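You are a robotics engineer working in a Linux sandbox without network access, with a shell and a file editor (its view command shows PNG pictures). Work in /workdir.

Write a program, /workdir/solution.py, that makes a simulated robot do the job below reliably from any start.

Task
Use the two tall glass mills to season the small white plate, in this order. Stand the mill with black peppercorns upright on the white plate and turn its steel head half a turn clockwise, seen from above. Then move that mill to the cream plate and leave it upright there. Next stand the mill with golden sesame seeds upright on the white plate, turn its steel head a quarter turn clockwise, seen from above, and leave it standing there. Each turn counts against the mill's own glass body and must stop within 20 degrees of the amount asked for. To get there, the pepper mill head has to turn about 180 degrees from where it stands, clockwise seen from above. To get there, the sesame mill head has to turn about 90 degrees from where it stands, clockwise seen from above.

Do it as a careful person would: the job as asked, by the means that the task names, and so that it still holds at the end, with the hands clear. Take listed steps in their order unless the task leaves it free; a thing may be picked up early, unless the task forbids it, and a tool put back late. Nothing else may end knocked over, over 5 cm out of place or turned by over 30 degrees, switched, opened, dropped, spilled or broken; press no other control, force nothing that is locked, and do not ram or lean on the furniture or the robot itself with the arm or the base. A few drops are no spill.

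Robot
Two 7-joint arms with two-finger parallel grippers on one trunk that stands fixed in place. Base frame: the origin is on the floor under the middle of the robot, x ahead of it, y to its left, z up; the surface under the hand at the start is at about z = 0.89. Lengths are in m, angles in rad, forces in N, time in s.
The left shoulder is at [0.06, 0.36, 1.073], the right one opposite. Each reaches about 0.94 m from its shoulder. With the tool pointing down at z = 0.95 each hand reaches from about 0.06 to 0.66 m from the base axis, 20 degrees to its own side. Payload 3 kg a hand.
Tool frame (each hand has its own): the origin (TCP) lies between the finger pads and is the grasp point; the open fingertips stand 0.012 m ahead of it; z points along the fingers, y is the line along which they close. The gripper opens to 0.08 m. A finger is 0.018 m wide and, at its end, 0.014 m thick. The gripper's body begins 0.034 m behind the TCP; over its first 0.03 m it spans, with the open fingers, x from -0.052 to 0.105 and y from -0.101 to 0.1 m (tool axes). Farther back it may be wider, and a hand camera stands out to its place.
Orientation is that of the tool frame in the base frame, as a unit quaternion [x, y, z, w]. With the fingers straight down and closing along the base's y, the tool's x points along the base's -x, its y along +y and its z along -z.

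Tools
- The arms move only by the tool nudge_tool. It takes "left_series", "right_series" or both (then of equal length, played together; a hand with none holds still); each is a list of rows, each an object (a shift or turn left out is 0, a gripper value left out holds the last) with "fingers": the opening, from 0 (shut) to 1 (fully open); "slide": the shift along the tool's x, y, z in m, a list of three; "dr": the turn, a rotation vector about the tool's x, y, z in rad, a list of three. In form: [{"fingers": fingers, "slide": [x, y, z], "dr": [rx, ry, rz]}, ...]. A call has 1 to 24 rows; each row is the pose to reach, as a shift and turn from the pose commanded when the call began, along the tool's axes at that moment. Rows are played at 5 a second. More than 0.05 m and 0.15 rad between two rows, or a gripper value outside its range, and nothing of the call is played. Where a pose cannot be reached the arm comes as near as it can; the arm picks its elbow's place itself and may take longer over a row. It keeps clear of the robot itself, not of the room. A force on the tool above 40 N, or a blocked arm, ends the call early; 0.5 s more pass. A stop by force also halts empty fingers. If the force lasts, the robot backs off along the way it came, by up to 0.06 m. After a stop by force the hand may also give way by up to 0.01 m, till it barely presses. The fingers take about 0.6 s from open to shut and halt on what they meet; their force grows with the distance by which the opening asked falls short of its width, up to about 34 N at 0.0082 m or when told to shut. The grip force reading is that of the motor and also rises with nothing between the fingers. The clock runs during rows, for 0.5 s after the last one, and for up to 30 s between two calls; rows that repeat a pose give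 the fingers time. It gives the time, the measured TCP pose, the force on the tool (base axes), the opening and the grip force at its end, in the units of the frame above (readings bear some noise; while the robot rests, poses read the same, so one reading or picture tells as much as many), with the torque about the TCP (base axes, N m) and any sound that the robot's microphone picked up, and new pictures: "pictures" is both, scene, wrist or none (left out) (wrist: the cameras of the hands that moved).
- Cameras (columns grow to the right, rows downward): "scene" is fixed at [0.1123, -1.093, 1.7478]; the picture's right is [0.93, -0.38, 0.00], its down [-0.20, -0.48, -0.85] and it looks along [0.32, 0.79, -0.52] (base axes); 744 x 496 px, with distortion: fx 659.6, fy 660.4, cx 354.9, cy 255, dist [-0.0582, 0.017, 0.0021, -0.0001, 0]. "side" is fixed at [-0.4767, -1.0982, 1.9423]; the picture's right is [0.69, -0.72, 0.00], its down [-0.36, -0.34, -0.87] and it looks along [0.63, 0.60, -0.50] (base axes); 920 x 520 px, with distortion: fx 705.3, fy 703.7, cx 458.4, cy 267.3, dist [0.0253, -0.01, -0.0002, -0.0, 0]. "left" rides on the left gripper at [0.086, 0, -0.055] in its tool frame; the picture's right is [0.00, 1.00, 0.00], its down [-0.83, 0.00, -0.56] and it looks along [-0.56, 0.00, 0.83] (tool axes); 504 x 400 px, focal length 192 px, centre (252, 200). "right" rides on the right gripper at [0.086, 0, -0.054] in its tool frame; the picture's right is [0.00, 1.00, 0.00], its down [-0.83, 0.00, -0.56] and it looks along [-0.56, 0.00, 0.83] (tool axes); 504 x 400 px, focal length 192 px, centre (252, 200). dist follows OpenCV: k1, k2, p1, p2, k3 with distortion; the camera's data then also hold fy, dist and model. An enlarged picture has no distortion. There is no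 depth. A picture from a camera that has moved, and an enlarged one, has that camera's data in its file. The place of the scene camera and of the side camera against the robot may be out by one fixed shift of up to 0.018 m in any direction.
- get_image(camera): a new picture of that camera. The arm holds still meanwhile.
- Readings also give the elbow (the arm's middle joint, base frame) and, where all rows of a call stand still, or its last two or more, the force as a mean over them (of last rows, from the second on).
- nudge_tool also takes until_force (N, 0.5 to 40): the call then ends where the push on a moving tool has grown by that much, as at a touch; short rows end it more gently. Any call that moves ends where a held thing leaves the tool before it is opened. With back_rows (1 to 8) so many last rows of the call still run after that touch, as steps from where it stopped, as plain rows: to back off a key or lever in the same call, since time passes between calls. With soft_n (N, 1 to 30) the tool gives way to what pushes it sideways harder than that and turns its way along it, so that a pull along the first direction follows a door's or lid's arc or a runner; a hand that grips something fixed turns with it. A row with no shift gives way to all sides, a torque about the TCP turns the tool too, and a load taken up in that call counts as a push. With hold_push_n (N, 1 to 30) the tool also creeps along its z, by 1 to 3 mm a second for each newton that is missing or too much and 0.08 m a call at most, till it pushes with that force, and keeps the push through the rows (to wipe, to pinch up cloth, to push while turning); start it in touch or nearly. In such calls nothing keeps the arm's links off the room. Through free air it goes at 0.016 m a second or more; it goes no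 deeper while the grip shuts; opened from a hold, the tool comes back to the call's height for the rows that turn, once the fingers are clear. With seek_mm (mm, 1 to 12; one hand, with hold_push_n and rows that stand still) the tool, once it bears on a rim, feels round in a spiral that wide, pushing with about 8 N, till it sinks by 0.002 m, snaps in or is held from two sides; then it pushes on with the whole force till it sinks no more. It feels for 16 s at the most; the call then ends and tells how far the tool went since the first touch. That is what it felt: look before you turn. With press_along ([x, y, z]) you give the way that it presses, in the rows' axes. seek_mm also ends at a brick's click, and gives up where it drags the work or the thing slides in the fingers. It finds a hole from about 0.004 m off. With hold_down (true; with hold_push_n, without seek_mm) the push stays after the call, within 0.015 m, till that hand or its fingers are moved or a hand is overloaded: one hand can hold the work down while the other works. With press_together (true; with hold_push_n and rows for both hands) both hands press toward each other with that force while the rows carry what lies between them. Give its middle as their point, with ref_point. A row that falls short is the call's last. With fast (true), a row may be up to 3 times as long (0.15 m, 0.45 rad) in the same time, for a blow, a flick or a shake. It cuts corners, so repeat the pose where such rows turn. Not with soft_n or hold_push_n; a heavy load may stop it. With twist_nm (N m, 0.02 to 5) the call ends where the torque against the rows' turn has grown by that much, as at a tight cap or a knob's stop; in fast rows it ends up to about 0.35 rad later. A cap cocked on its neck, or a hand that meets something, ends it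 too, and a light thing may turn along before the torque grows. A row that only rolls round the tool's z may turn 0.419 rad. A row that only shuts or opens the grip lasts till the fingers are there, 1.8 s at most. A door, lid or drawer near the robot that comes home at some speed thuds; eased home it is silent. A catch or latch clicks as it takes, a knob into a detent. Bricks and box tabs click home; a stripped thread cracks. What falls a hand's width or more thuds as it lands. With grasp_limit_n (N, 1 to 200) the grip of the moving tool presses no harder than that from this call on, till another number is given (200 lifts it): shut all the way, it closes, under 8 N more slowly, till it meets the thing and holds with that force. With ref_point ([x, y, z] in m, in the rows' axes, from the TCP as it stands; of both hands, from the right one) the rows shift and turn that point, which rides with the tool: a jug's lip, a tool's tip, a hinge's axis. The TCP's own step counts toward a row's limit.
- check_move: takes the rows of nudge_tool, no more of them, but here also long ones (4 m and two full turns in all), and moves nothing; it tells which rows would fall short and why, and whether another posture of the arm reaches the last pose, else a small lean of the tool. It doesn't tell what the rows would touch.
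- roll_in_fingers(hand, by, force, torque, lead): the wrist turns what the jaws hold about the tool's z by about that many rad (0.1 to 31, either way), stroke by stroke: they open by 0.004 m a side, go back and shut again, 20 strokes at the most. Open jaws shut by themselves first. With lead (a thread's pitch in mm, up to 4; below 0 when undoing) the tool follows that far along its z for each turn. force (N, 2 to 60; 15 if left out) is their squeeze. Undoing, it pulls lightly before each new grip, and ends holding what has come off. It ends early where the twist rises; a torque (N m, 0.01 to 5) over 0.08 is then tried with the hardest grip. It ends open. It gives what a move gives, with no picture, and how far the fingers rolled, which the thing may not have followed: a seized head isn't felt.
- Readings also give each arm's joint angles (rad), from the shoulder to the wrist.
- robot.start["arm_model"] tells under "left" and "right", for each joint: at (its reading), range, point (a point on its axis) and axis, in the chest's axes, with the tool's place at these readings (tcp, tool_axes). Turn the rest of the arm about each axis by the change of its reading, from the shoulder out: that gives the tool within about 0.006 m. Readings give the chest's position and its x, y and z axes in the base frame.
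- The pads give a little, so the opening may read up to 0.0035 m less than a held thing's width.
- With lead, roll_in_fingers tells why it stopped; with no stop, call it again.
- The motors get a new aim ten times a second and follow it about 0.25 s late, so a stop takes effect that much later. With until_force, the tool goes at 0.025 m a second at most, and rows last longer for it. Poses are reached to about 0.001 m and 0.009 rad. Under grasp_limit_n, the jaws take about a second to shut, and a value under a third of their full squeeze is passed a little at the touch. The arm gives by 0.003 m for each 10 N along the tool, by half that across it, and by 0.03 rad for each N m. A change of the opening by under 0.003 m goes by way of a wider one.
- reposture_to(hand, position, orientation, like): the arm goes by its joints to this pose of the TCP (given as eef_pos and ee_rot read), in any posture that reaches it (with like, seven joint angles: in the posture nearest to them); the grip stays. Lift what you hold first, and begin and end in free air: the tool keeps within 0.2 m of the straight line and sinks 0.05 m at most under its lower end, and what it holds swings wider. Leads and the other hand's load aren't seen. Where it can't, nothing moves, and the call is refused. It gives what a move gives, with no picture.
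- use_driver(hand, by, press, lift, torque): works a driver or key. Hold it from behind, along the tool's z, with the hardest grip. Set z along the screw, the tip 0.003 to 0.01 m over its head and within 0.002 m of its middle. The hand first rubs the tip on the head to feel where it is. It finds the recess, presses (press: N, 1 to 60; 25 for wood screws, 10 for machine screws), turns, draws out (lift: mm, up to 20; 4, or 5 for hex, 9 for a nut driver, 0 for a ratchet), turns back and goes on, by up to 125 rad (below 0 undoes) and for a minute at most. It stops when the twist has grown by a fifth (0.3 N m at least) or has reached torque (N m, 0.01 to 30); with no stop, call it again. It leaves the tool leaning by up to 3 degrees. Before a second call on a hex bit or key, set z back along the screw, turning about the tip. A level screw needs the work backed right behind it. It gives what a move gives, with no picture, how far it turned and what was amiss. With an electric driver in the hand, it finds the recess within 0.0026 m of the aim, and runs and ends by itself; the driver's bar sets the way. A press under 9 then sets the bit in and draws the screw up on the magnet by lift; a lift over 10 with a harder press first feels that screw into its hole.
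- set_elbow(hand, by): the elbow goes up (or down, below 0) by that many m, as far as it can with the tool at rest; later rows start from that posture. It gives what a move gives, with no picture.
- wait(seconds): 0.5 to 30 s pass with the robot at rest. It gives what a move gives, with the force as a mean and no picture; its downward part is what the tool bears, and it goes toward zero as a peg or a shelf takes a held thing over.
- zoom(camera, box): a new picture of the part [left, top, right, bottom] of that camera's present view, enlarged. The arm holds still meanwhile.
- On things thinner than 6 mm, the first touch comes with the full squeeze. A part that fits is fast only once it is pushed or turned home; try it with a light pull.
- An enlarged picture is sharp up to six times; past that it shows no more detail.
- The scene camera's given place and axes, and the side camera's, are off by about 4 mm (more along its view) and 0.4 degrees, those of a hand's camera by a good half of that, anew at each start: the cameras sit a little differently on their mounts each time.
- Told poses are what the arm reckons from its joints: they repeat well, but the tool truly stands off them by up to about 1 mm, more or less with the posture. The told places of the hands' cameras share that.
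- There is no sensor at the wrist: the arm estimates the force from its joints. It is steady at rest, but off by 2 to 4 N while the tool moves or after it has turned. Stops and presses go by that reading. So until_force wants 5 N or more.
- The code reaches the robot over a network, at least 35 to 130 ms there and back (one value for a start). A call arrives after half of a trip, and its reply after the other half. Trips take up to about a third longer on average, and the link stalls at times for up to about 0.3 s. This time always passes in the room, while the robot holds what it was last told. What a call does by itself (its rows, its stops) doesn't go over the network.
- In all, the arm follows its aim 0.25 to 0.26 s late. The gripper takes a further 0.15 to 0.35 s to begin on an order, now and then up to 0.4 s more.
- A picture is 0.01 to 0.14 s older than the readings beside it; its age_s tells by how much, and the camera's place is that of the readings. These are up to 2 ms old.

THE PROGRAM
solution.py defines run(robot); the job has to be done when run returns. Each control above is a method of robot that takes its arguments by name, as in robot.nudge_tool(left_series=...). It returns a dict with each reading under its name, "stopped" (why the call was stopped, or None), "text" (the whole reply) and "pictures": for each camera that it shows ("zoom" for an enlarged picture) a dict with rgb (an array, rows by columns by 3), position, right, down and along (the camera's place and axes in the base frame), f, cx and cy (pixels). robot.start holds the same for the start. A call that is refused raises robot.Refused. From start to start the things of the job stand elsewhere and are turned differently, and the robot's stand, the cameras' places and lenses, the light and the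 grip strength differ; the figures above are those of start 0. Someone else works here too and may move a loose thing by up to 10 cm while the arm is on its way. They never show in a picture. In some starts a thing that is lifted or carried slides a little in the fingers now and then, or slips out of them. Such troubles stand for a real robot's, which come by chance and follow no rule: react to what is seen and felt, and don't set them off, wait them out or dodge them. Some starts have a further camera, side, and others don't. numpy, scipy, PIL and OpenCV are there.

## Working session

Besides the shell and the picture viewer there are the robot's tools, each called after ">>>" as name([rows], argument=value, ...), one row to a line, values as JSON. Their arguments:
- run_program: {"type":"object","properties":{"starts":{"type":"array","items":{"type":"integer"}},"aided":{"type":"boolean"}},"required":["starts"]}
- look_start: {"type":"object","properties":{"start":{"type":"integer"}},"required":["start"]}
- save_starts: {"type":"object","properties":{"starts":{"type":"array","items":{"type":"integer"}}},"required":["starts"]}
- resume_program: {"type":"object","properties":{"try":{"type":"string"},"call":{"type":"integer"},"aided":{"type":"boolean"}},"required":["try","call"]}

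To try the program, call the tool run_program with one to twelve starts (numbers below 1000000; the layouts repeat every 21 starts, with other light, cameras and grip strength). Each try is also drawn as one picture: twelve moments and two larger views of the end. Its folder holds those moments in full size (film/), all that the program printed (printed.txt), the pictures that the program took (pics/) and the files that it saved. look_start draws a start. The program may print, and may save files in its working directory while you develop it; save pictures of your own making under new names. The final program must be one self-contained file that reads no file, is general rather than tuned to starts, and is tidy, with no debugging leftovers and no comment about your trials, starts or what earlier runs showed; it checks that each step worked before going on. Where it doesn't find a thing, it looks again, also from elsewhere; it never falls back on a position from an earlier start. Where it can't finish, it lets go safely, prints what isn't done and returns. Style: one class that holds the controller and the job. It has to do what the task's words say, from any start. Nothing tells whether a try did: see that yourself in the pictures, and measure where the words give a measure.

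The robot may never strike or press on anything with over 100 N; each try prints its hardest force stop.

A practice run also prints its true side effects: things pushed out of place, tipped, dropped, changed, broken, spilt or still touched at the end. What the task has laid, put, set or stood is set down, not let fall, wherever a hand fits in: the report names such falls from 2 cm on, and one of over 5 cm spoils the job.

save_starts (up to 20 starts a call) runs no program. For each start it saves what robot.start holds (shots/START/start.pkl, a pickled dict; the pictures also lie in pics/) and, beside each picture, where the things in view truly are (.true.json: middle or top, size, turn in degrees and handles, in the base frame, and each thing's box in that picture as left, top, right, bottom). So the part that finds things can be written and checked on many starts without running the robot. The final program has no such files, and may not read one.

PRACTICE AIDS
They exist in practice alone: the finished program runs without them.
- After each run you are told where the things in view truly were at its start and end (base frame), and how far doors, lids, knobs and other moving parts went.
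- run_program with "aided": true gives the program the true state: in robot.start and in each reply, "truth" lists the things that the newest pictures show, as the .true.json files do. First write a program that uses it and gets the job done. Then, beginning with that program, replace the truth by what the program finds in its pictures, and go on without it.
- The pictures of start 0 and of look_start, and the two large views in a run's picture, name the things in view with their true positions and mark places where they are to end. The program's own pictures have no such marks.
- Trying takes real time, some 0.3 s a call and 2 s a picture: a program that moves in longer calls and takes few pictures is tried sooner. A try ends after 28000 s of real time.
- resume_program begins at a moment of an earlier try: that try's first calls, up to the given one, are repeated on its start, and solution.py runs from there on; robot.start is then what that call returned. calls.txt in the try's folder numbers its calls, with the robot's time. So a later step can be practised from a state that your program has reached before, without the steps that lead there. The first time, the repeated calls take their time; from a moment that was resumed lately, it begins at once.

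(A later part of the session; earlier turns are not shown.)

```bash
cd /workdir && ls -la . src runs shots | head -120 && wc -l *.py src/*.py
```

```text
.:
total 72
drwxr-xr-x  8 agent agent 4096 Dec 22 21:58 .
drwxr-xr-x 22 root  root  4096 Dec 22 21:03 ..
-rw-r--r--  1 agent agent 2892 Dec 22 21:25 base.py
-rw-r--r--  1 agent agent 1675 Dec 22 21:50 exp.py
-rw-r--r--  1 agent agent 1199 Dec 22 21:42 kin.py
-rw-r--r--  1 agent agent  816 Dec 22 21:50 model.py
-rw-r--r--  1 agent agent 1763 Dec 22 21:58 o1.txt
-rw-r--r--  1 agent agent 1704 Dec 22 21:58 o2.txt
-rw-r--r--  1 agent agent 2563 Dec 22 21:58 offline.py
drwxr-xr-x  2 agent agent 4096 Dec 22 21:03 pics
drwxr-xr-x  8 agent agent 4096 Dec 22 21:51 runs
drwxr-xr-x 42 agent agent 4096 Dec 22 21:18 shots
-rw-r--r--  1 agent agent 5766 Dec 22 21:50 solution.py
drwxr-xr-x  2 agent agent 4096 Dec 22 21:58 src
drwxr-xr-x  3 agent agent 4096 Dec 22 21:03 start0
-rw-r--r--  1 agent agent 1924 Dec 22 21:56 tools.py
drwxr-xr-x  2 agent agent 4096 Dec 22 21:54 v

runs:
total 32
drwxr-xr-x 8 agent agent 4096 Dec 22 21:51 .
drwxr-xr-x 8 agent agent 4096 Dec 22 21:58 ..
drwxr-xr-x 4 agent agent 4096 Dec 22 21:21 003_start5
drwxr-xr-x 4 agent agent 4096 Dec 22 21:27 004_start5
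drwxr-xr-x 4 agent agent 4096 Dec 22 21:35 005_start7
drwxr-xr-x 4 agent agent 4096 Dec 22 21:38 006_start7
drwxr-xr-x 4 agent agent 4096 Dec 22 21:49 007_start3
drwxr-xr-x 4 agent agent 4096 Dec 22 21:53 008_start7

shots:
total 168
drwxr-xr-x 42 agent agent 4096 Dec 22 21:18 .
drwxr-xr-x  8 agent agent 4096 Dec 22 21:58 ..
drwxr-xr-x  3 agent agent 4096 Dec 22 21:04 0
drwxr-xr-x  3 agent agent 4096 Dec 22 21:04 1
drwxr-xr-x  3 agent agent 4096 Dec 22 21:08 10
drwxr-xr-x  3 agent agent 4096 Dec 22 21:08 11
drwxr-xr-x  3 agent agent 4096 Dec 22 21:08 12
drwxr-xr-x  3 agent agent 4096 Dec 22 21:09 13
drwxr-xr-x  3 agent agent 4096 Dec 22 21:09 14
drwxr-xr-x  3 agent agent 4096 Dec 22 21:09 15
drwxr-xr-x  3 agent agent 4096 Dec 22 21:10 16
drwxr-xr-x  3 agent agent 4096 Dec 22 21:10 17
drwxr-xr-x  3 agent agent 4096 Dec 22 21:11 18
drwxr-xr-x  3 agent agent 4096 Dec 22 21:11 19
drwxr-xr-x  3 agent agent 4096 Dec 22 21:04 2
drwxr-xr-x  3 agent agent 4096 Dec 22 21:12 20
drwxr-xr-x  3 agent agent 4096 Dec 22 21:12 21
drwxr-xr-x  3 agent agent 4096 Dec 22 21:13 22
drwxr-xr-x  3 agent agent 4096 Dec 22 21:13 23
drwxr-xr-x  3 agent agent 4096 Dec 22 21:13 24
drwxr-xr-x  3 agent agent 4096 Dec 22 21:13 25
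drwxr-xr-x  3 agent agent 4096 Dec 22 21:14 26
drwxr-xr-x  3 agent agent 4096 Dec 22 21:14 27
drwxr-xr-x  3 agent agent 4096 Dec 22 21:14 28
drwxr-xr-x  3 agent agent 4096 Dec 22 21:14 29
drwxr-xr-x  3 agent agent 4096 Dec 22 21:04 3
drwxr-xr-x  3 agent agent 4096 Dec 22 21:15 30
drwxr-xr-x  3 agent agent 4096 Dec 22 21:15 31
drwxr-xr-x  3 agent agent 4096 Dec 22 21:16 32
drwxr-xr-x  3 agent agent 4096 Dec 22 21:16 33
drwxr-xr-x  3 agent agent 4096 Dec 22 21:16 34
drwxr-xr-x  3 agent agent 4096 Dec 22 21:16 35
drwxr-xr-x  3 agent agent 4096 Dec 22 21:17 36
drwxr-xr-x  3 agent agent 4096 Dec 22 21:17 37
drwxr-xr-x  3 agent agent 4096 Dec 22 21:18 38
drwxr-xr-x  3 agent agent 4096 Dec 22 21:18 39
drwxr-xr-x  3 agent agent 4096 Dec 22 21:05 4
drwxr-xr-x  3 agent agent 4096 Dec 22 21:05 5
drwxr-xr-x  3 agent agent 4096 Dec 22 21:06 6
drwxr-xr-x  3 agent agent 4096 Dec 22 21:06 7
drwxr-xr-x  3 agent agent 4096 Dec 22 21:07 8
drwxr-xr-x  3 agent agent 4096 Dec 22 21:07 9

src:
total 40
drwxr-xr-x 2 agent agent  4096 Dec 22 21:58 .
drwxr-xr-x 8 agent agent  4096 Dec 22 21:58 ..
-rw-r--r-- 1 agent agent  5783 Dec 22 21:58 a_head.py
-rw-r--r-- 1 agent agent 10184 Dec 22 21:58 c_model.py
-rw-r--r-- 1 agent agent 10673 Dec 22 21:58 d_plan.py
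   44 base.py
   24 exp.py
   23 kin.py
    9 model.py
   40 offline.py
   91 solution.py
   38 tools.py
  124 src/a_head.py
  176 src/c_model.py
  187 src/d_plan.py
  756 total
```

```bash
cd /workdir && cat src/a_head.py src/c_model.py
```

```text
"""Season the white plate with the pepper mill, then with the sesame mill.

One hand takes a mill by its neck from the side, which fits under the hanging
utensils, and keeps hold of the glass while the other hand turns the head.
Mills, plates and the sink are found with the hand cameras; every move is
checked beforehand against a ball model of the arms and a map of the room.
Lengths are in metres and angles in radians.
"""
import cv2
import numpy as np
from scipy import ndimage
from scipy.spatial.transform import Rotation

HANDS = ("left", "right")
OTHER = {"left": "right", "right": "left", "pepper": "sesame", "sesame": "pepper"}
SIDE = {"left": 1.0, "right": -1.0}
UP = np.array([0.0, 0.0, 1.0])
COUNTER = 0.89
FULL_OPENING = 0.08

PLATE_RADIUS = {"white": 0.0893, "cream": 0.0993}
PLATE_RIM = 0.02
PLATE_FLOOR = 0.006

# A mill as a stack of cylinders: radius, bottom and top above its foot.
MILL_SHAPE = ((0.0305, 0.0, 0.04), (0.026, 0.04, 0.075), (0.0215, 0.075, 0.124),
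              (0.023, 0.124, 0.145), (0.026, 0.145, 0.165), (0.0295, 0.165, 0.187))
MILL_RADIUS, MILL_HEIGHT = 0.0305, 0.187
RING_RADIUS, RING_HEIGHT, RING_WIDTH = 0.029, 0.1735, 0.003
HEAD_GRIP = 0.176
BODY_GRIPS = (0.110, 0.098, 0.128)
LOW_GRIP = 0.068
BODY_WIDTHS = (0.036, 0.052)
HEAD_WIDTHS = (0.052, 0.064)
SKIM_LIFT = 0.005
CARRY_LIFT = 0.029

# Places to keep out of, measured from the sink's far left corner at counter height.
# Boxes are x, y and z ranges; posts are x, y, radius, bottom and top.
ROOM_BOXES = (
    (-0.495, 1.0, -2.0, 2.0, -1.0, 0.0),           # counter
    (0.205, 1.0, -2.0, 2.0, 0.0, 2.0),             # wall
    (-0.150, 1.0, -2.0, 2.0, 0.615, 2.0),          # wall cabinets
    (-0.048, 0.050, 0.420, 0.635, 0.297, 0.7),     # ladle, spoon and turners
    (-0.024, 0.024, 0.393, 0.437, 0.227, 0.7),     # wooden spatula
    (-0.065, 0.080, 0.225, 0.400, 0.345, 0.7),     # scrubbers and cotton gloves
    (-0.080, 0.085, 0.120, 0.220, 0.315, 0.7),     # rubber gloves
    (-0.055, 0.085, 0.120, 0.210, 0.228, 0.7),     # their fingers
    (0.085, 0.2, 0.315, 0.357, 0.0, 0.045),        # sloping knife block, in steps
    (0.085, 0.2, 0.285, 0.315, 0.0, 0.075),
    (0.085, 0.2, 0.245, 0.285, 0.0, 0.120),
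    (0.085, 0.2, 0.060, 0.245, 0.0, 0.190),
    (0.085, 0.2, -0.120, 0.060, 0.0, 0.330),       # utensil crocks
    (-0.150, 0.2, -1.000, -0.120, 0.0, 0.400),     # bottles and tap
    (-0.100, 0.2, 0.835, 2.0, 0.0, 0.130),         # drinking glass
    (0.040, 0.2, 0.825, 2.0, 0.0, 0.260),          # measuring jug
    (-0.235, 0.2, 0.900, 2.0, 0.0, 0.070),         # bowl and scale
)
ROOM_POSTS = (
    (0.138, 0.527, 0.024, 0.0, 0.110),             # spice jars
    (0.138, 0.586, 0.024, 0.0, 0.110),
    (0.138, 0.648, 0.024, 0.0, 0.110),
    (0.140, 0.740, 0.040, 0.0, 0.055),             # pinch bowls
    (0.030, 0.770, 0.040, 0.0, 0.055),
    (-0.160, 0.765, 0.043, 0.0, 0.096),            # mug and its handle
    (-0.178, 0.815, 0.022, 0.0, 0.090),
)

# Balls around the upright right arm (the left is its mirror image):
# link, x, y and z from the shoulder, radius.
ARM_BALLS = (
    (0, 0, 0, -0.20, 0.06), (1, 0, 0, -0.13, 0.058), (1, 0, -0.035, -0.065, 0.058),
    (1, 0, -0.07, 0, 0.06), (2, 0, 0, 0, 0.06), (2, 0, 0.07, 0, 0.06),
    (2, 0, 0.035, 0.065, 0.058), (2, 0, 0, 0.14, 0.06), (3, 0, 0, 0.215, 0.06),
    (3, 0.04, 0.03, 0.275, 0.058), (3, 0.0825, 0.052, 0.316, 0.06),
    (4, 0.0825, -0.052, 0.316, 0.06), (4, 0.04, -0.03, 0.357, 0.06), (4, 0, 0, 0.405, 0.06),
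    (5, 0, 0, 0.47, 0.06), (5, 0, 0.03, 0.515, 0.055), (5, 0, 0.075, 0.56, 0.035),
    (5, 0, 0.087, 0.605, 0.035), (5, 0, 0.092, 0.65, 0.038), (5, 0, 0.08, 0.70, 0.054),
    (5, 0, 0.035, 0.70, 0.05), (6, 0, -0.009, 0.70, 0.052), (6, -0.044, -0.009, 0.70, 0.05),
    (6, -0.088, 0, 0.658, 0.05), (6, -0.088, 0, 0.70, 0.048), (6, -0.088, 0, 0.735, 0.047),
    (7, -0.088, 0, 0.77, 0.047), (7, -0.088, -0.06, 0.778, 0.032), (7, -0.088, 0.085, 0.80, 0.02),
)
# Balls around the gripper, in its tool frame: x, y, z, radius. A finger's y counts from its pad.
PALM_BALLS = (tuple((0, y, -0.056, 0.02) for y in np.linspace(-0.084, 0.084, 9))
              + tuple((0, y, -0.086, 0.026) for y in np.linspace(-0.074, 0.074, 5)))
CAMERA_BALLS = ((0.091, 0, -0.069, 0.019), (0.055, 0, -0.084, 0.012))
FINGER_BALLS = ((0.003, 0.0072, 0.002, 0.0075), (-0.003, 0.0072, 0.002, 0.0075),
                (0, 0.015, -0.016, 0.009), (0, 0.018, -0.031, 0.01))
MAST_BALLS = (tuple((-0.17, 0, z, 0.05) for z in np.arange(0.9, 1.5, 0.08))
              + ((-0.13, 0.05, 1.55, 0.1), (-0.13, -0.05, 1.55, 0.1)))

# Clearances are told as a share of the gap that is wanted around each part.
WANTED_GAP = {"arm": 0.03, "palm": 0.02, "camera": 0.014, "finger": 0.006, "mill": 0.02}
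GOOD, PASSABLE = 0.6, 0.3
TRIES = 7


def unit(vectors):
    return vectors / np.linalg.norm(vectors, axis=-1, keepdims=True)


def heading(yaw):
    return np.stack([np.cos(yaw), np.sin(yaw), np.zeros_like(yaw)], axis=-1)


def tool_axes(yaw, pitch, camera_up=True):
    """Axes of a tool that points along yaw, dips by pitch and closes its fingers level."""
    yaw, pitch, camera_up = np.broadcast_arrays(np.asarray(yaw, float), pitch, camera_up)
    z = heading(yaw) * np.cos(pitch)[..., None] - UP * np.sin(pitch)[..., None]
    y = heading(yaw + np.where(camera_up, -np.pi / 2, np.pi / 2))
    return np.stack([np.cross(y, z), y, z], axis=-1)


def spread(corners, steps):
    """Points along a polyline, so many for each leg, without its first corner."""
    return np.array([a + (b - a) * k / n for a, b, n in zip(corners, corners[1:], steps)
                     for k in range(1, n + 1)])


def apart(a, b):
    """Level distance between two places."""
    return np.linalg.norm((a - b)[..., :2], axis=-1)


    # ---------------------------------------------------------------- arm and room model

    def build_arm(self, hand):
        """Joint axes, limits and covering balls of one arm, in its starting posture."""
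        start = self.robot.start
        model = start["arm_model"][hand]
        chest, chest_axes = np.array(start["chest position"]), np.array(start["chest axes"])
        axes = unit(np.array(model["axis"]) @ chest_axes)
        arm = self.arms[hand] = {
            "at": np.array(model["at"]), "limits": np.array(model["range"]).T,
            "points": np.array(model["point"]) @ chest_axes + chest, "axes": axes,
            "skews": np.array([np.cross(np.eye(3), axis) for axis in axes]),
            "tcp": np.array(model["tcp"]) @ chest_axes + chest,
            "tool": (np.array(model["tool_axes"]) @ chest_axes).T}
        turns, shifts = self.link_frames(hand, np.zeros(7))
        balls = []
        for link, x, y, z, radius in ARM_BALLS:
            upright = arm["points"][1] + (x, -SIDE[hand] * y, z)
            balls.append((link, (upright - shifts[link]) @ turns[link], radius, "arm", 0))
        for part, shapes, jaws in (("palm", PALM_BALLS, [0]), ("camera", CAMERA_BALLS, [0]),
                                   ("finger", FINGER_BALLS, [-1, 1])):
            for x, y, z, radius in shapes:
                balls += [(7, arm["tcp"] + arm["tool"] @ (x, y * (jaw or 1), z), radius, part, jaw)
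                          for jaw in jaws]
        for key, values in zip(("links", "centres", "radii", "parts", "jaws"), zip(*balls)):
            arm[key] = np.array(values)
        arm["wanted"] = np.array([WANTED_GAP[part] for part in arm["parts"]])

    def link_frames(self, hand, joints):
        """How each link is turned and shifted from the starting posture, for any batch of joints."""
        arm = self.arms[hand]
        angle = (joints - arm["at"])[..., None, None]
        skews = arm["skews"]
        steps = np.eye(3) + np.sin(angle) * skews + (1 - np.cos(angle)) * (skews @ skews)
        turns = np.empty(joints.shape[:-1] + (8, 3, 3))
        shifts = np.zeros(joints.shape[:-1] + (8, 3))
        turns[..., 0, :, :] = np.eye(3)
        for i, point in enumerate(arm["points"]):
            before = turns[..., i, :, :]
            after = turns[..., i + 1, :, :] = before @ steps[..., i, :, :]
            shifts[..., i + 1, :] = shifts[..., i, :] + (before - after) @ point
        return turns, shifts

    def tool_pose(self, hand, joints):
        arm = self.arms[hand]
        turns, shifts = self.link_frames(hand, joints)
        return turns[..., 7, :, :] @ arm["tcp"] + shifts[..., 7, :], turns[..., 7, :, :] @ arm["tool"]

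    def solve(self, hand, joints, place, axes, rounds=3):
        """Reach tool poses by the least joint motion, as the robot does. Gives joints and success."""
        arm = self.arms[hand]
        low, high = arm["limits"] + [[0.05], [-0.05]]
        for left in range(rounds, -1, -1):
            turns, shifts = self.link_frames(hand, joints)
            tcp = turns[:, 7] @ arm["tcp"] + shifts[:, 7]
            tool = turns[:, 7] @ arm["tool"]
            twist = 0.5 * np.cross(tool, axes, axis=-2).sum(-1)
            error = np.concatenate([place - tcp, twist], axis=1)
            if not left:
                break
            pivots = np.einsum("nkij,kj->nki", turns[:, :7], arm["points"]) + shifts[:, :7]
            spins = np.einsum("nkij,kj->nki", turns[:, :7], arm["axes"])
            effect = np.concatenate([np.cross(spins, tcp[:, None] - pivots), spins], axis=2)
            normal = effect.transpose(0, 2, 1) @ effect + 2e-5 * np.eye(6)
            step = (effect @ np.linalg.solve(normal, error[..., None]))[..., 0]
            step /= np.maximum(1, np.abs(step).max(1, keepdims=True) / 0.35)
            joints = np.clip(joints + step, low, high)
        reached = (np.abs(error).max(1) < 5e-4) & ((tool * axes).sum((1, 2)) > 2)
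        inside = ((joints > low) & (joints < high)).all(1)
        elbow_bent, wrist_unfolded = joints[:, 3] > 0.6, joints[:, 5] < 2.5
        return joints, reached & inside & elbow_bent & wrist_unfolded

    def follow(self, hand, joints, places, axes):
        """Predict the joints along paths of tool poses (steps by paths), and where they hold."""
        track, holds, fine = [], [], np.ones(len(joints), bool)
        for place, turn in zip(places, np.broadcast_to(axes, places.shape + (3,))):
            joints, reached = self.solve(hand, joints, place, turn)
            fine = fine & reached
            track.append(joints)
            holds.append(fine)
        return np.array(track), np.array(holds)

    def postures(self, hand, places, axes):
        """One posture for each tool pose, with a random elbow and wrist."""
        count = len(places)
        ahead = places - self.arms[hand]["points"][1]
        swivel = self.random.uniform(-0.5, 1.1, count)
        seeds = np.zeros((8, count, 7))
        seeds[..., 0] = -SIDE[hand] * np.arctan2(ahead[:, 1], ahead[:, 0]) - swivel
        seeds[..., 1:4] = np.stack([np.full(count, 0.3), swivel, np.full(count, 1.9)], axis=1)
        seeds[..., 4:] = self.random.uniform([-2.7, 0.2, -3.4], [2.7, 1.7, 1.9], (8, count, 3))
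        likeness = (self.tool_pose(hand, seeds)[1] * axes).sum((-1, -2))
        joints, reached = self.solve(hand, seeds[likeness.argmax(0), np.arange(count)], places, axes, 25)
        return joints, reached & (np.abs(joints[:, [0, 2]]) < 1.9).all(1) & (np.abs(joints[:, 1]) < 1.6)

    def balls(self, hand, joints, opening):
        """Centres of an arm's balls."""
        arm = self.arms[hand]
        turns, shifts = self.link_frames(hand, joints)
        centres = np.empty(joints.shape[:-1] + arm["centres"].shape)
        for link in range(8):
            own = arm["links"] == link
            centres[..., own, :] = (arm["centres"][own] @ np.swapaxes(turns[..., link, :, :], -1, -2)
                                    + shifts[..., link, None, :])
        half = turns[..., 7, :, :] @ arm["tool"][:, 1] * np.asarray(opening)[..., None] / 2
        return (centres + arm["jaws"][:, None] * half[..., None, :]).astype(np.float32)

    def obstacles(self, without=None):
        """Boxes and posts of the room, the plates and the mills, in the base frame."""
        x, y = self.sink
        boxes = np.array(ROOM_BOXES) + (x, x, y, y, COUNTER, COUNTER)
        posts = list(np.array(ROOM_POSTS) + (x, y, 0, COUNTER, COUNTER))
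        for name, (x, y, _) in self.plates.items():
            posts.append((x, y, PLATE_RADIUS[name], COUNTER, COUNTER + PLATE_RIM))
        for name, (x, y, z) in self.mills.items():
            if name != without:
                posts += [(x, y, radius, z + low, z + high) for radius, low, high in MILL_SHAPE]
        return boxes.astype(np.float32), np.array(posts, np.float32)

    def room_clearance(self, hand, centres, without=None):
        """Least clearance of an arm from the room, the mast and its own shoulder."""
        arm = self.arms[hand]
        boxes, posts = self.obstacles(without)
        x, y, z = np.ascontiguousarray(np.moveaxis(centres, -1, 0))
        nearest = np.full(x.shape, np.inf, np.float32)
        for x0, x1, y0, y1, z0, z1 in boxes:
            nearest = np.minimum(nearest, (x - x.clip(x0, x1)) ** 2 + (y - y.clip(y0, y1)) ** 2
                                 + (z - z.clip(z0, z1)) ** 2)
        for x0, y0, radius, z0, z1 in posts:
            level = np.maximum(np.sqrt((x - x0) ** 2 + (y - y0) ** 2) - radius, 0)
            nearest = np.minimum(nearest, level ** 2 + (z - z.clip(z0, z1)) ** 2)
        room = ((np.sqrt(nearest) - arm["radii"]) / arm["wanted"]).min(-1)
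        mast, inner, outer = np.array(MAST_BALLS), arm["links"] <= 2, arm["links"] >= 5
        own = np.minimum(
            self.gap(centres, arm["radii"], mast[:, :3], mast[:, 3]),
            self.gap(centres[..., outer, :], arm["radii"][outer],
                     centres[..., inner, :], arm["radii"][inner]))
        return np.minimum(room, own / WANTED_GAP["arm"])

    @staticmethod
    def gap(centres, radii, others, other_radii):
        """Least gap between two sets of balls."""
        others = others.astype(np.float32)
        squares = ((centres ** 2).sum(-1)[..., :, None] + (others ** 2).sum(-1)[..., None, :]
                   - 2 * centres @ np.swapaxes(others, -1, -2))
        reach = (radii[:, None] + other_radii).astype(np.float32)
        return (np.sqrt(np.maximum(squares, 0)) - reach).min((-1, -2))

    def arms_clearance(self, hand, centres, others):
        """Least clearance between the two arms; the grippers may come closer than the links."""
        arm = self.arms[hand]
        padded = arm["radii"] + np.where(arm["parts"] == "arm", 0.01, 0)
        return self.gap(centres, padded, others, padded) / WANTED_GAP["camera"]

    def clearance(self, hand, joints, opening, without=None):
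        """Least clearance of postures from everything, the other arm standing as it does; 1 at most."""
        centres = self.balls(hand, joints, opening)
        other = OTHER[hand]
        others = self.balls(other, self.joints(other), self.opening(other))
        return np.minimum(self.room_clearance(hand, centres, without),
                          self.arms_clearance(hand, centres, others)).clip(None, 1)

    def mill_clearance(self, name, feet):
        """Least clearance of a carried mill along paths (steps by paths); it may start out tight."""
        boxes, posts = self.obstacles(name)
        boxes = boxes[1:]
        x, y, z = np.moveaxis(feet, -1, 0)[..., None]
        level = np.concatenate([
            np.hypot(x - x.clip(boxes[:, 0], boxes[:, 1]), y - y.clip(boxes[:, 2], boxes[:, 3])),
            np.hypot(x - posts[:, 0], y - posts[:, 1]) - posts[:, 2]], axis=-1) - MILL_RADIUS
        bottoms, tops = np.concatenate([boxes[:, 4:], posts[:, 3:]]).T
        wanted = WANTED_GAP["mill"]
        level += (wanted - level[0]).clip(0) * np.exp(-(apart(feet, feet[0]) / 0.08) ** 2)[..., None]
        beside = (z < tops + 0.006) & (z + MILL_HEIGHT > bottoms - 0.008)
        return np.where(beside, level / wanted, 1).min((0, 2)).clip(None, 1)
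```

```bash
cd /workdir && cat src/d_plan.py offline.py tools.py
```

```text
    # ---------------------------------------------------------------- planning

    def grasps(self, hand, name, heights, count):
        """Side grasps of a mill with a clear way in, best first."""
        foot, random = self.mills[name], self.random
        yaw = np.where(random.random(count) < 0.5, random.normal(0, 0.25, count),
                       -SIDE[hand] * random.uniform(-1.2, 1.9, count))
        height = random.choice(heights, count)
        pitch = random.choice(np.radians([0, 4, 8, 12]), count)
        pitch = np.where(height == LOW_GRIP, pitch.clip(0, np.radians(6)), pitch)
        opening = random.choice([FULL_OPENING, 0.066, 0.054], count)
        axes, tcp = tool_axes(yaw, pitch), foot + UP * height[:, None]
        joints, reached = self.postures(hand, tcp, axes)
        keep = np.flatnonzero(reached)
        keep = keep[self.clearance(hand, joints[keep], opening[keep], name) > PASSABLE]
        beyond_rail = (foot[0] - (self.sink[0] - 0.1)) / np.cos(yaw).clip(0.5)
        back = tcp - heading(yaw) * (beyond_rail.clip(0.1, 0.26))[:, None]
        corners = np.array([tcp, back, back + 0.04 * UP])[:, keep]
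        way = np.concatenate([corners[:1], spread(corners, (12, 1))])
        track, holds = self.follow(hand, joints[keep], way, axes[keep])
        clear = self.clearance(hand, track, opening[keep], name).min(0)
        low, high = self.arms[hand]["limits"]
        slack = np.minimum(track - low, high - track).min((0, 2)).clip(None, 0.3)
        found = []
        for k, i in enumerate(keep):
            if holds[-1, k] and clear[k] > PASSABLE:
                cost = (0.06 * heights.index(height[i]) + 4 * (FULL_OPENING - opening[i])
                        + 0.3 * pitch[i] + 0.3 * (0.3 - slack[k]) + 0.2 * max(0, 1.1 - joints[i, 3]))
                found.append({
                    "hand": hand, "yaw": yaw[i], "pitch": pitch[i], "height": height[i],
                    "opening": opening[i], "joints": joints[i], "back": back[i], "stage": track[-1, k],
                    "clear": clear[k], "cost": cost})
        return sorted(found, key=lambda grasp: grasp["cost"] - grasp["clear"])

    def plan_carry(self, name, grasps, goal, count):
        """The best of many random ways to bring a mill to a place, by one hand's grasps.

        A way has rows of the foot's x, y, z and the tool's yaw. It may skim the
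        counter until it is out from under the utensils, and ends over the goal.
        """
        if not grasps:
            return None
        hand, foot, random = grasps[0]["hand"], self.mills[name], self.random
        pick = random.integers(len(grasps), size=count)
        yaw, pitch, height, joints, clear, cost = (
            np.array([grasp[key] for grasp in grasps])[pick]
            for key in ("yaw", "pitch", "height", "joints", "clear", "cost"))
        high = COUNTER + CARRY_LIFT
        skim = (random.random(count) < 0.5) & (foot[2] < COUNTER + 0.003)
        swerve = random.normal(0, 0.6, count) * random.integers(2, size=count)
        draw = random.uniform(0.03, 0.24, count) * (skim | (random.random(count) < 0.7))
        out = foot - heading(yaw + swerve) * draw[:, None]
        bend = (out + goal) / 2 + random.normal(0, 0.07, (count, 3)) * random.integers(2, size=(count, 1))
        last_yaw = yaw + random.normal(0, 0.6, count) * (random.random(count) < 0.85)
        first_z = np.where(skim, foot[2] + SKIM_LIFT, high)
        corners = np.empty((7, count, 4))
        for corner, place, z, turn in zip(
                corners, (foot, foot, out, out, bend, goal, goal),
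                (foot[2], first_z, first_z, high, high, high, goal[2]),
                (yaw, yaw, yaw, yaw, (yaw + last_yaw) / 2, last_yaw, last_yaw)):
            corner[:, :2], corner[:, 2], corner[:, 3] = place[..., :2], z, turn
        way = spread(corners, (1, 12, 1, 9, 9, 1))
        clear = np.minimum(clear, self.mill_clearance(name, way[:-1, :, :3]))
        cost = cost + 0.3 * apart(corners[1:], corners[:-1]).sum(0) + 0.03 * (abs(last_yaw - yaw) + skim)
        withdrawn = corners[-1].copy()
        withdrawn[:, :3] -= 0.07 * heading(last_yaw)
        way = np.concatenate([way, spread([corners[-1], withdrawn], [3])])
        keep = np.flatnonzero(clear > PASSABLE)
        track, holds = self.follow(hand, joints[keep], way[:, keep, :3] + UP * height[keep, None],
                                   tool_axes(way[:, keep, 3], pitch[keep]))
        keep, track = keep[holds[-1]], track[:, holds[-1]]
        if not len(keep):
            return None
        clear = np.minimum(clear[keep], self.clearance(hand, track, 0.045, name).min(0))
        low, top = self.arms[hand]["limits"]
        slack = np.minimum(track - low, top - track).min((0, 2)).clip(None, 0.3)
        merit = clear - cost[keep] + 0.4 * slack
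        best = merit.argmax()
        if clear[best] <= PASSABLE:
            return None
        return {"grasp": grasps[pick[keep[best]]], "way": corners[1:-1, keep[best]],
                "joints": track[-4, best], "clear": clear[best], "merit": merit[best]}

    def plan_fetch(self, name, goal):
        """The best grasp and way for either hand; the search goes on while the best is tight."""
        plans = []
        for _ in range(3):
            for hand in HANDS:
                plans.append(self.plan_carry(name, self.grasps(hand, name, BODY_GRIPS, 700)[:25], goal, 300))
            best = max(filter(None, plans), key=lambda plan: plan["merit"], default=None)
            if best and best["clear"] > 0.85:
                break
        return best

    def sweeps(self, hand, name, pitches, count):
        """Clockwise strokes around a mill's head that clear the room, each with its way in."""
        random = self.random
        yaw, pitch = random.uniform(-np.pi, np.pi, count), random.choice(np.radians(pitches), count)
        camera_up = random.random(count) < 0.5
        tcp = np.tile(self.mills[name] + UP * HEAD_GRIP, (count, 1))
        axes = tool_axes(yaw - np.radians(np.arange(0, 91, 7.5))[:, None], pitch, camera_up)
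        joints, reached = self.postures(hand, tcp, axes[0])
        keep = np.flatnonzero(reached)
        keep = keep[self.room_clearance(hand, self.balls(hand, joints[keep], FULL_OPENING), name) > PASSABLE]
        joints, tcp, axes = joints[keep], tcp[keep], axes[:, keep]
        way_in, enters = self.follow(hand, joints, spread([tcp, tcp - 0.08 * axes[0, ..., 2]], [4]), axes[0])
        stroke, holds = self.follow(hand, joints, np.tile(tcp, (len(axes), 1, 1)), axes)
        track = np.concatenate([way_in[::-1], stroke])
        centres = self.balls(hand, track, FULL_OPENING)
        clear = np.where(np.concatenate([enters, holds]), self.room_clearance(hand, centres, name), 0)
        keep = clear[:7].min(0) > PASSABLE
        cost = 0.02 * np.abs(track[0] - self.joints(hand)).sum(-1)
        return {"hand": hand, "stage": track[0, keep], "axes": axes[0, keep],
                "centres": centres[:, keep], "clear": clear[:, keep], "cost": cost[keep]}

    def best_stroke(self, sweeps, holder_joints):
        """The best stroke beside the hand that holds the glass: clear first, then long."""
        hand = sweeps["hand"]
        if not len(sweeps["cost"]):
            return None
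        holder = self.balls(OTHER[hand], holder_joints, 0.045)
        clear = np.minimum(sweeps["clear"], self.arms_clearance(hand, sweeps["centres"], holder))
        clear = np.minimum.accumulate(clear.clip(None, 1))[6:]
        spans = np.arange(15, 91, 7.5)
        merit = clear - sweeps["cost"] - 0.08 * np.ceil(90 / spans)[:, None]
        step, best = np.unravel_index(merit.argmax(), merit.shape)
        if clear[step, best] <= PASSABLE:
            return None
        return {"hand": hand, "stage": sweeps["stage"][best], "axes": sweeps["axes"][best],
                "span": np.radians(spans[step]), "clear": clear[step, best], "merit": merit[step, best]}

    def plan_hold(self, name):
        """A fresh grasp of a standing mill that leaves the other hand the most room at its head."""
        plans = []
        for hand in HANDS:
            sweeps = self.sweeps(OTHER[hand], name, (90, 60, 45, 30), 500)
            grasps = self.grasps(hand, name, (BODY_GRIPS[1], LOW_GRIP), 500)
            varied = {}
            for grasp in grasps:
                varied.setdefault((round(grasp["yaw"] / 0.25), grasp["height"]), grasp)
            for grasp in varied.values():
                stroke = self.best_stroke(sweeps, grasp["joints"])
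                if stroke:
                    plans.append((stroke["merit"] + grasp["clear"] - grasp["cost"], grasp, stroke))
        return max(plans, key=lambda plan: plan[0])[1:] if plans else (None, None)

    def plan_route(self, hand, goal):
        """Postures that lead through free air to a posture, by growing two trees toward each other."""
        start, opening = self.joints(hand), self.opening(hand)
        ends = np.array([start, goal])
        at_ends = self.clearance(hand, ends, opening)

        def line(a, b):
            points = spread([a, b], [int(np.abs(b - a).max() / 0.03) + 1])
            from_ends = np.abs(points[:, None] - ends).max(-1)
            needed = (at_ends - 0.1 + 2 * from_ends).min(1).clip(None, 0.99)
            blocked = self.clearance(hand, points, opening) < needed
            return points[:blocked.argmax()] if blocked.any() else points, not blocked.any()

        def grow(tree, toward):
            nearest = min(tree, key=lambda branch: np.linalg.norm(branch[-1] - toward))
            points, arrived = line(nearest[-1], toward)
            if len(points):
                tree.append(nearest + [points[-1 if arrived else len(points) // 2]])
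            return arrived

        low, high = self.arms[hand]["limits"]
        low, high = np.maximum(ends.min(0) - 0.7, low + 0.1), np.minimum(ends.max(0) + 0.7, high - 0.1)
        low[3], high[5] = max(low[3], 0.7), min(high[5], 2.5)
        trees = [[start]], [[goal]]
        for turn in range(600):
            one, two = trees[turn % 2], trees[1 - turn % 2]
            if turn:
                grow(one, self.random.uniform(low, high))
            if grow(two, one[-1][-1]):
                break
        else:
            return None
        route = trees[0][-1] + trees[1][-1][-2::-1]
        for _ in range(4):
            points, route = [route[0], *spread(route, [6] * len(route))], [route[-1]]
            while len(points) > 1:
                skip = next((i for i, point in enumerate(points[:-2]) if line(route[-1], point)[1]), -2)
                route.append(points[skip])
                points = points[:skip + 1]
        return route

import sys,time; from tools import *
np.set_printoptions(precision=3,suppress=True,linewidth=200)
src=open('src/a_head.py').read()+'class P:\n'+open('src/c_model.py').read()+open('src/d_plan.py').read()
exec(src)
OFF={1:(0,.05),2:(.1,0),4:(0,.1),7:(.05,0),9:(0,-.05),11:(0,-.05),12:(.05,-.05),13:(.1,.1),14:(.05,.05),15:(0,.1),17:(0,-.05)}
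class R: pass
class J(P):
    def __init__(s,n):
        s.robot=R(); s.robot.start=load(n); s.arms={}; s.random=np.random.default_rng(0); s.q={}
        for h in HANDS:
            s.build_arm(h)
            q,ok=s.solve(h,np.array([[0,-0.5,0,2,0,1.6,0.]]),np.array([0.36,0.40*SIDE[h],1.31]),tool_axes(-0.75*SIDE[h],np.radians(75)),30); s.q[h]=q[0]
        s.rest=dict(s.q)
        s.sink=np.array([0.745,-0.46])+OFF.get(n%21,(0,0)); s.mills={}; s.plates={}
        for t in truth(n):
            c=t['centre']
            if t['name'] in('pepper mill','sesame mill'): s.mills[t['name'][:6]]=np.array([c[0],c[1],0.89])
            if t['name']=='side plate': s.plates['white' if t['size'][0]<0.19 else 'cream']=np.array([c[0],c[1],0.896])
    def joints(s,h): return s.q[h]
    def opening(s,h): return 0.08
def G(g): return '%s y%.0f p%.0f h%.3f o%.3f c%.2f'%(g['hand'][0],np.degrees(g['yaw']),np.degrees(g['pitch']),g['height'],g['opening'],g['clear'])
def S(k): return 'None' if not k else 'span%.0f p%.0f c%.2f'%(np.degrees(k['span']),np.degrees(np.arcsin(-k['axes'][2,2])),k['clear'])
if __name__=='__main__':
  for n in map(int,sys.argv[1:]):
    j=J(n)
    for name in('pepper','sesame'):
        t=time.time(); p=j.plan_fetch(name,j.plates['white']); o='%d %s '%(n,name[:3])
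        j.mills[name]=j.plates['white']
        if p:
            g=p['grasp']; o+=G(g)+' ->y%.0f c%.2f %s %.0fs'%(np.degrees(p['way'][-1,3]),p['clear'],'skim' if p['way'][0,2]<0.9 else '',time.time()-t)
            k=j.best_stroke(j.sweeps(OTHER[g['hand']],name,(90,),200),p['joints']); o+=' | '+S(k)
            if not k or k['clear']<0.6 or k['span']<0.7:
                t=time.time(); g2,k=j.plan_hold(name); o+=' HOLD '+(G(g2) if g2 else '')+' '+S(k)+' %.0fs'%(time.time()-t)
            if name=='pepper':
                c=j.plan_carry(name,[dict(g,yaw=p['way'][-1,3],joints=p['joints'],clear=1)],j.plates['cream'],300)
                o+=' | on c%.2f'%(c['clear'] if c else -1)
                if not c or c['clear']<0.6:
                    c=j.plan_fetch(name,j.plates['cream']); o+=' RE '+(G(c['grasp'])+' c%.2f'%c['clear'] if c else 'None')
        else: o+='NONE'
        j.mills[name]=j.plates['cream']; print(o,flush=True)
import pickle, json, glob, os, numpy as np
def load(s): return pickle.load(open(f'/workdir/shots/{s}/start.pkl','rb'))
def truth(s):
    out=[]
    for f in sorted(glob.glob(f'/workdir/shots/{s}/pics/*.true.json')):
        for t in json.load(open(f))['things']:
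            if not any(o['name']==t['name'] and o['centre']==t['centre'] for o in out): out.append(t)
    return out
import cv2
from PIL import Image
def pic(path):
    p={k:(np.array(v) if isinstance(v,list) else v) for k,v in json.load(open(path+'.json')).items()}
    p['rgb']=np.array(Image.open(path+'.png').convert('RGB')); return p
def proj(p,X):
    d=np.asarray(X,float)-p['position']; z=d@p['along']; x=d@p['right']/z; y=d@p['down']/z
    if 'dist' in p:
        k1,k2,p1,p2,k3=p['dist']; r2=x*x+y*y; g=1+k1*r2+k2*r2**2+k3*r2**3
        x,y=x*g+2*p1*x*y+p2*(r2+2*x*x), y*g+p1*(r2+2*y*y)+2*p2*x*y
    return np.stack([p['cx']+p['f']*x,p['cy']+p.get('fy',p['f'])*y],-1)
def rect(p,O,U,V,us,vs):
    X=np.asarray(O)+us[None,:,None]*np.asarray(U)+vs[:,None,None]*np.asarray(V)
    uv=proj(p,X).astype(np.float32)-0.5
    return cv2.remap(p['rgb'],uv[...,0],uv[...,1],cv2.INTER_CUBIC)
def save(im,n): Image.fromarray(np.ascontiguousarray(im)).save('/workdir/v/'+n+'.png')
def ray(p,u,v):
    x=(u-p['cx'])/p['f']; y=(v-p['cy'])/p.get('fy',p['f'])
    if 'dist' in p:
        x,y=cv2.undistortPoints(np.array([[[x,y]]],float),np.eye(3),np.array(p['dist']))[0,0]
    d=p['along']+x*p['right']+y*p['down']; return d/np.linalg.norm(d)
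def grid(ims,n,name,size=None):
    if size: ims=[cv2.resize(i,size,interpolation=cv2.INTER_AREA) for i in ims]
    ims=list(ims)+[np.zeros_like(ims[0])]*(-len(ims)%n)
    save(np.vstack([np.hstack(ims[i:i+n]) for i in range(0,len(ims),n)]),name)
def tri(obs):
    A=np.zeros((3,3));b=np.zeros(3)
    for p,u,v in obs:
        d=ray(p,u,v); M=np.eye(3)-np.outer(d,d); A+=M; b+=M@p['position']
    return np.linalg.solve(A,b)
```

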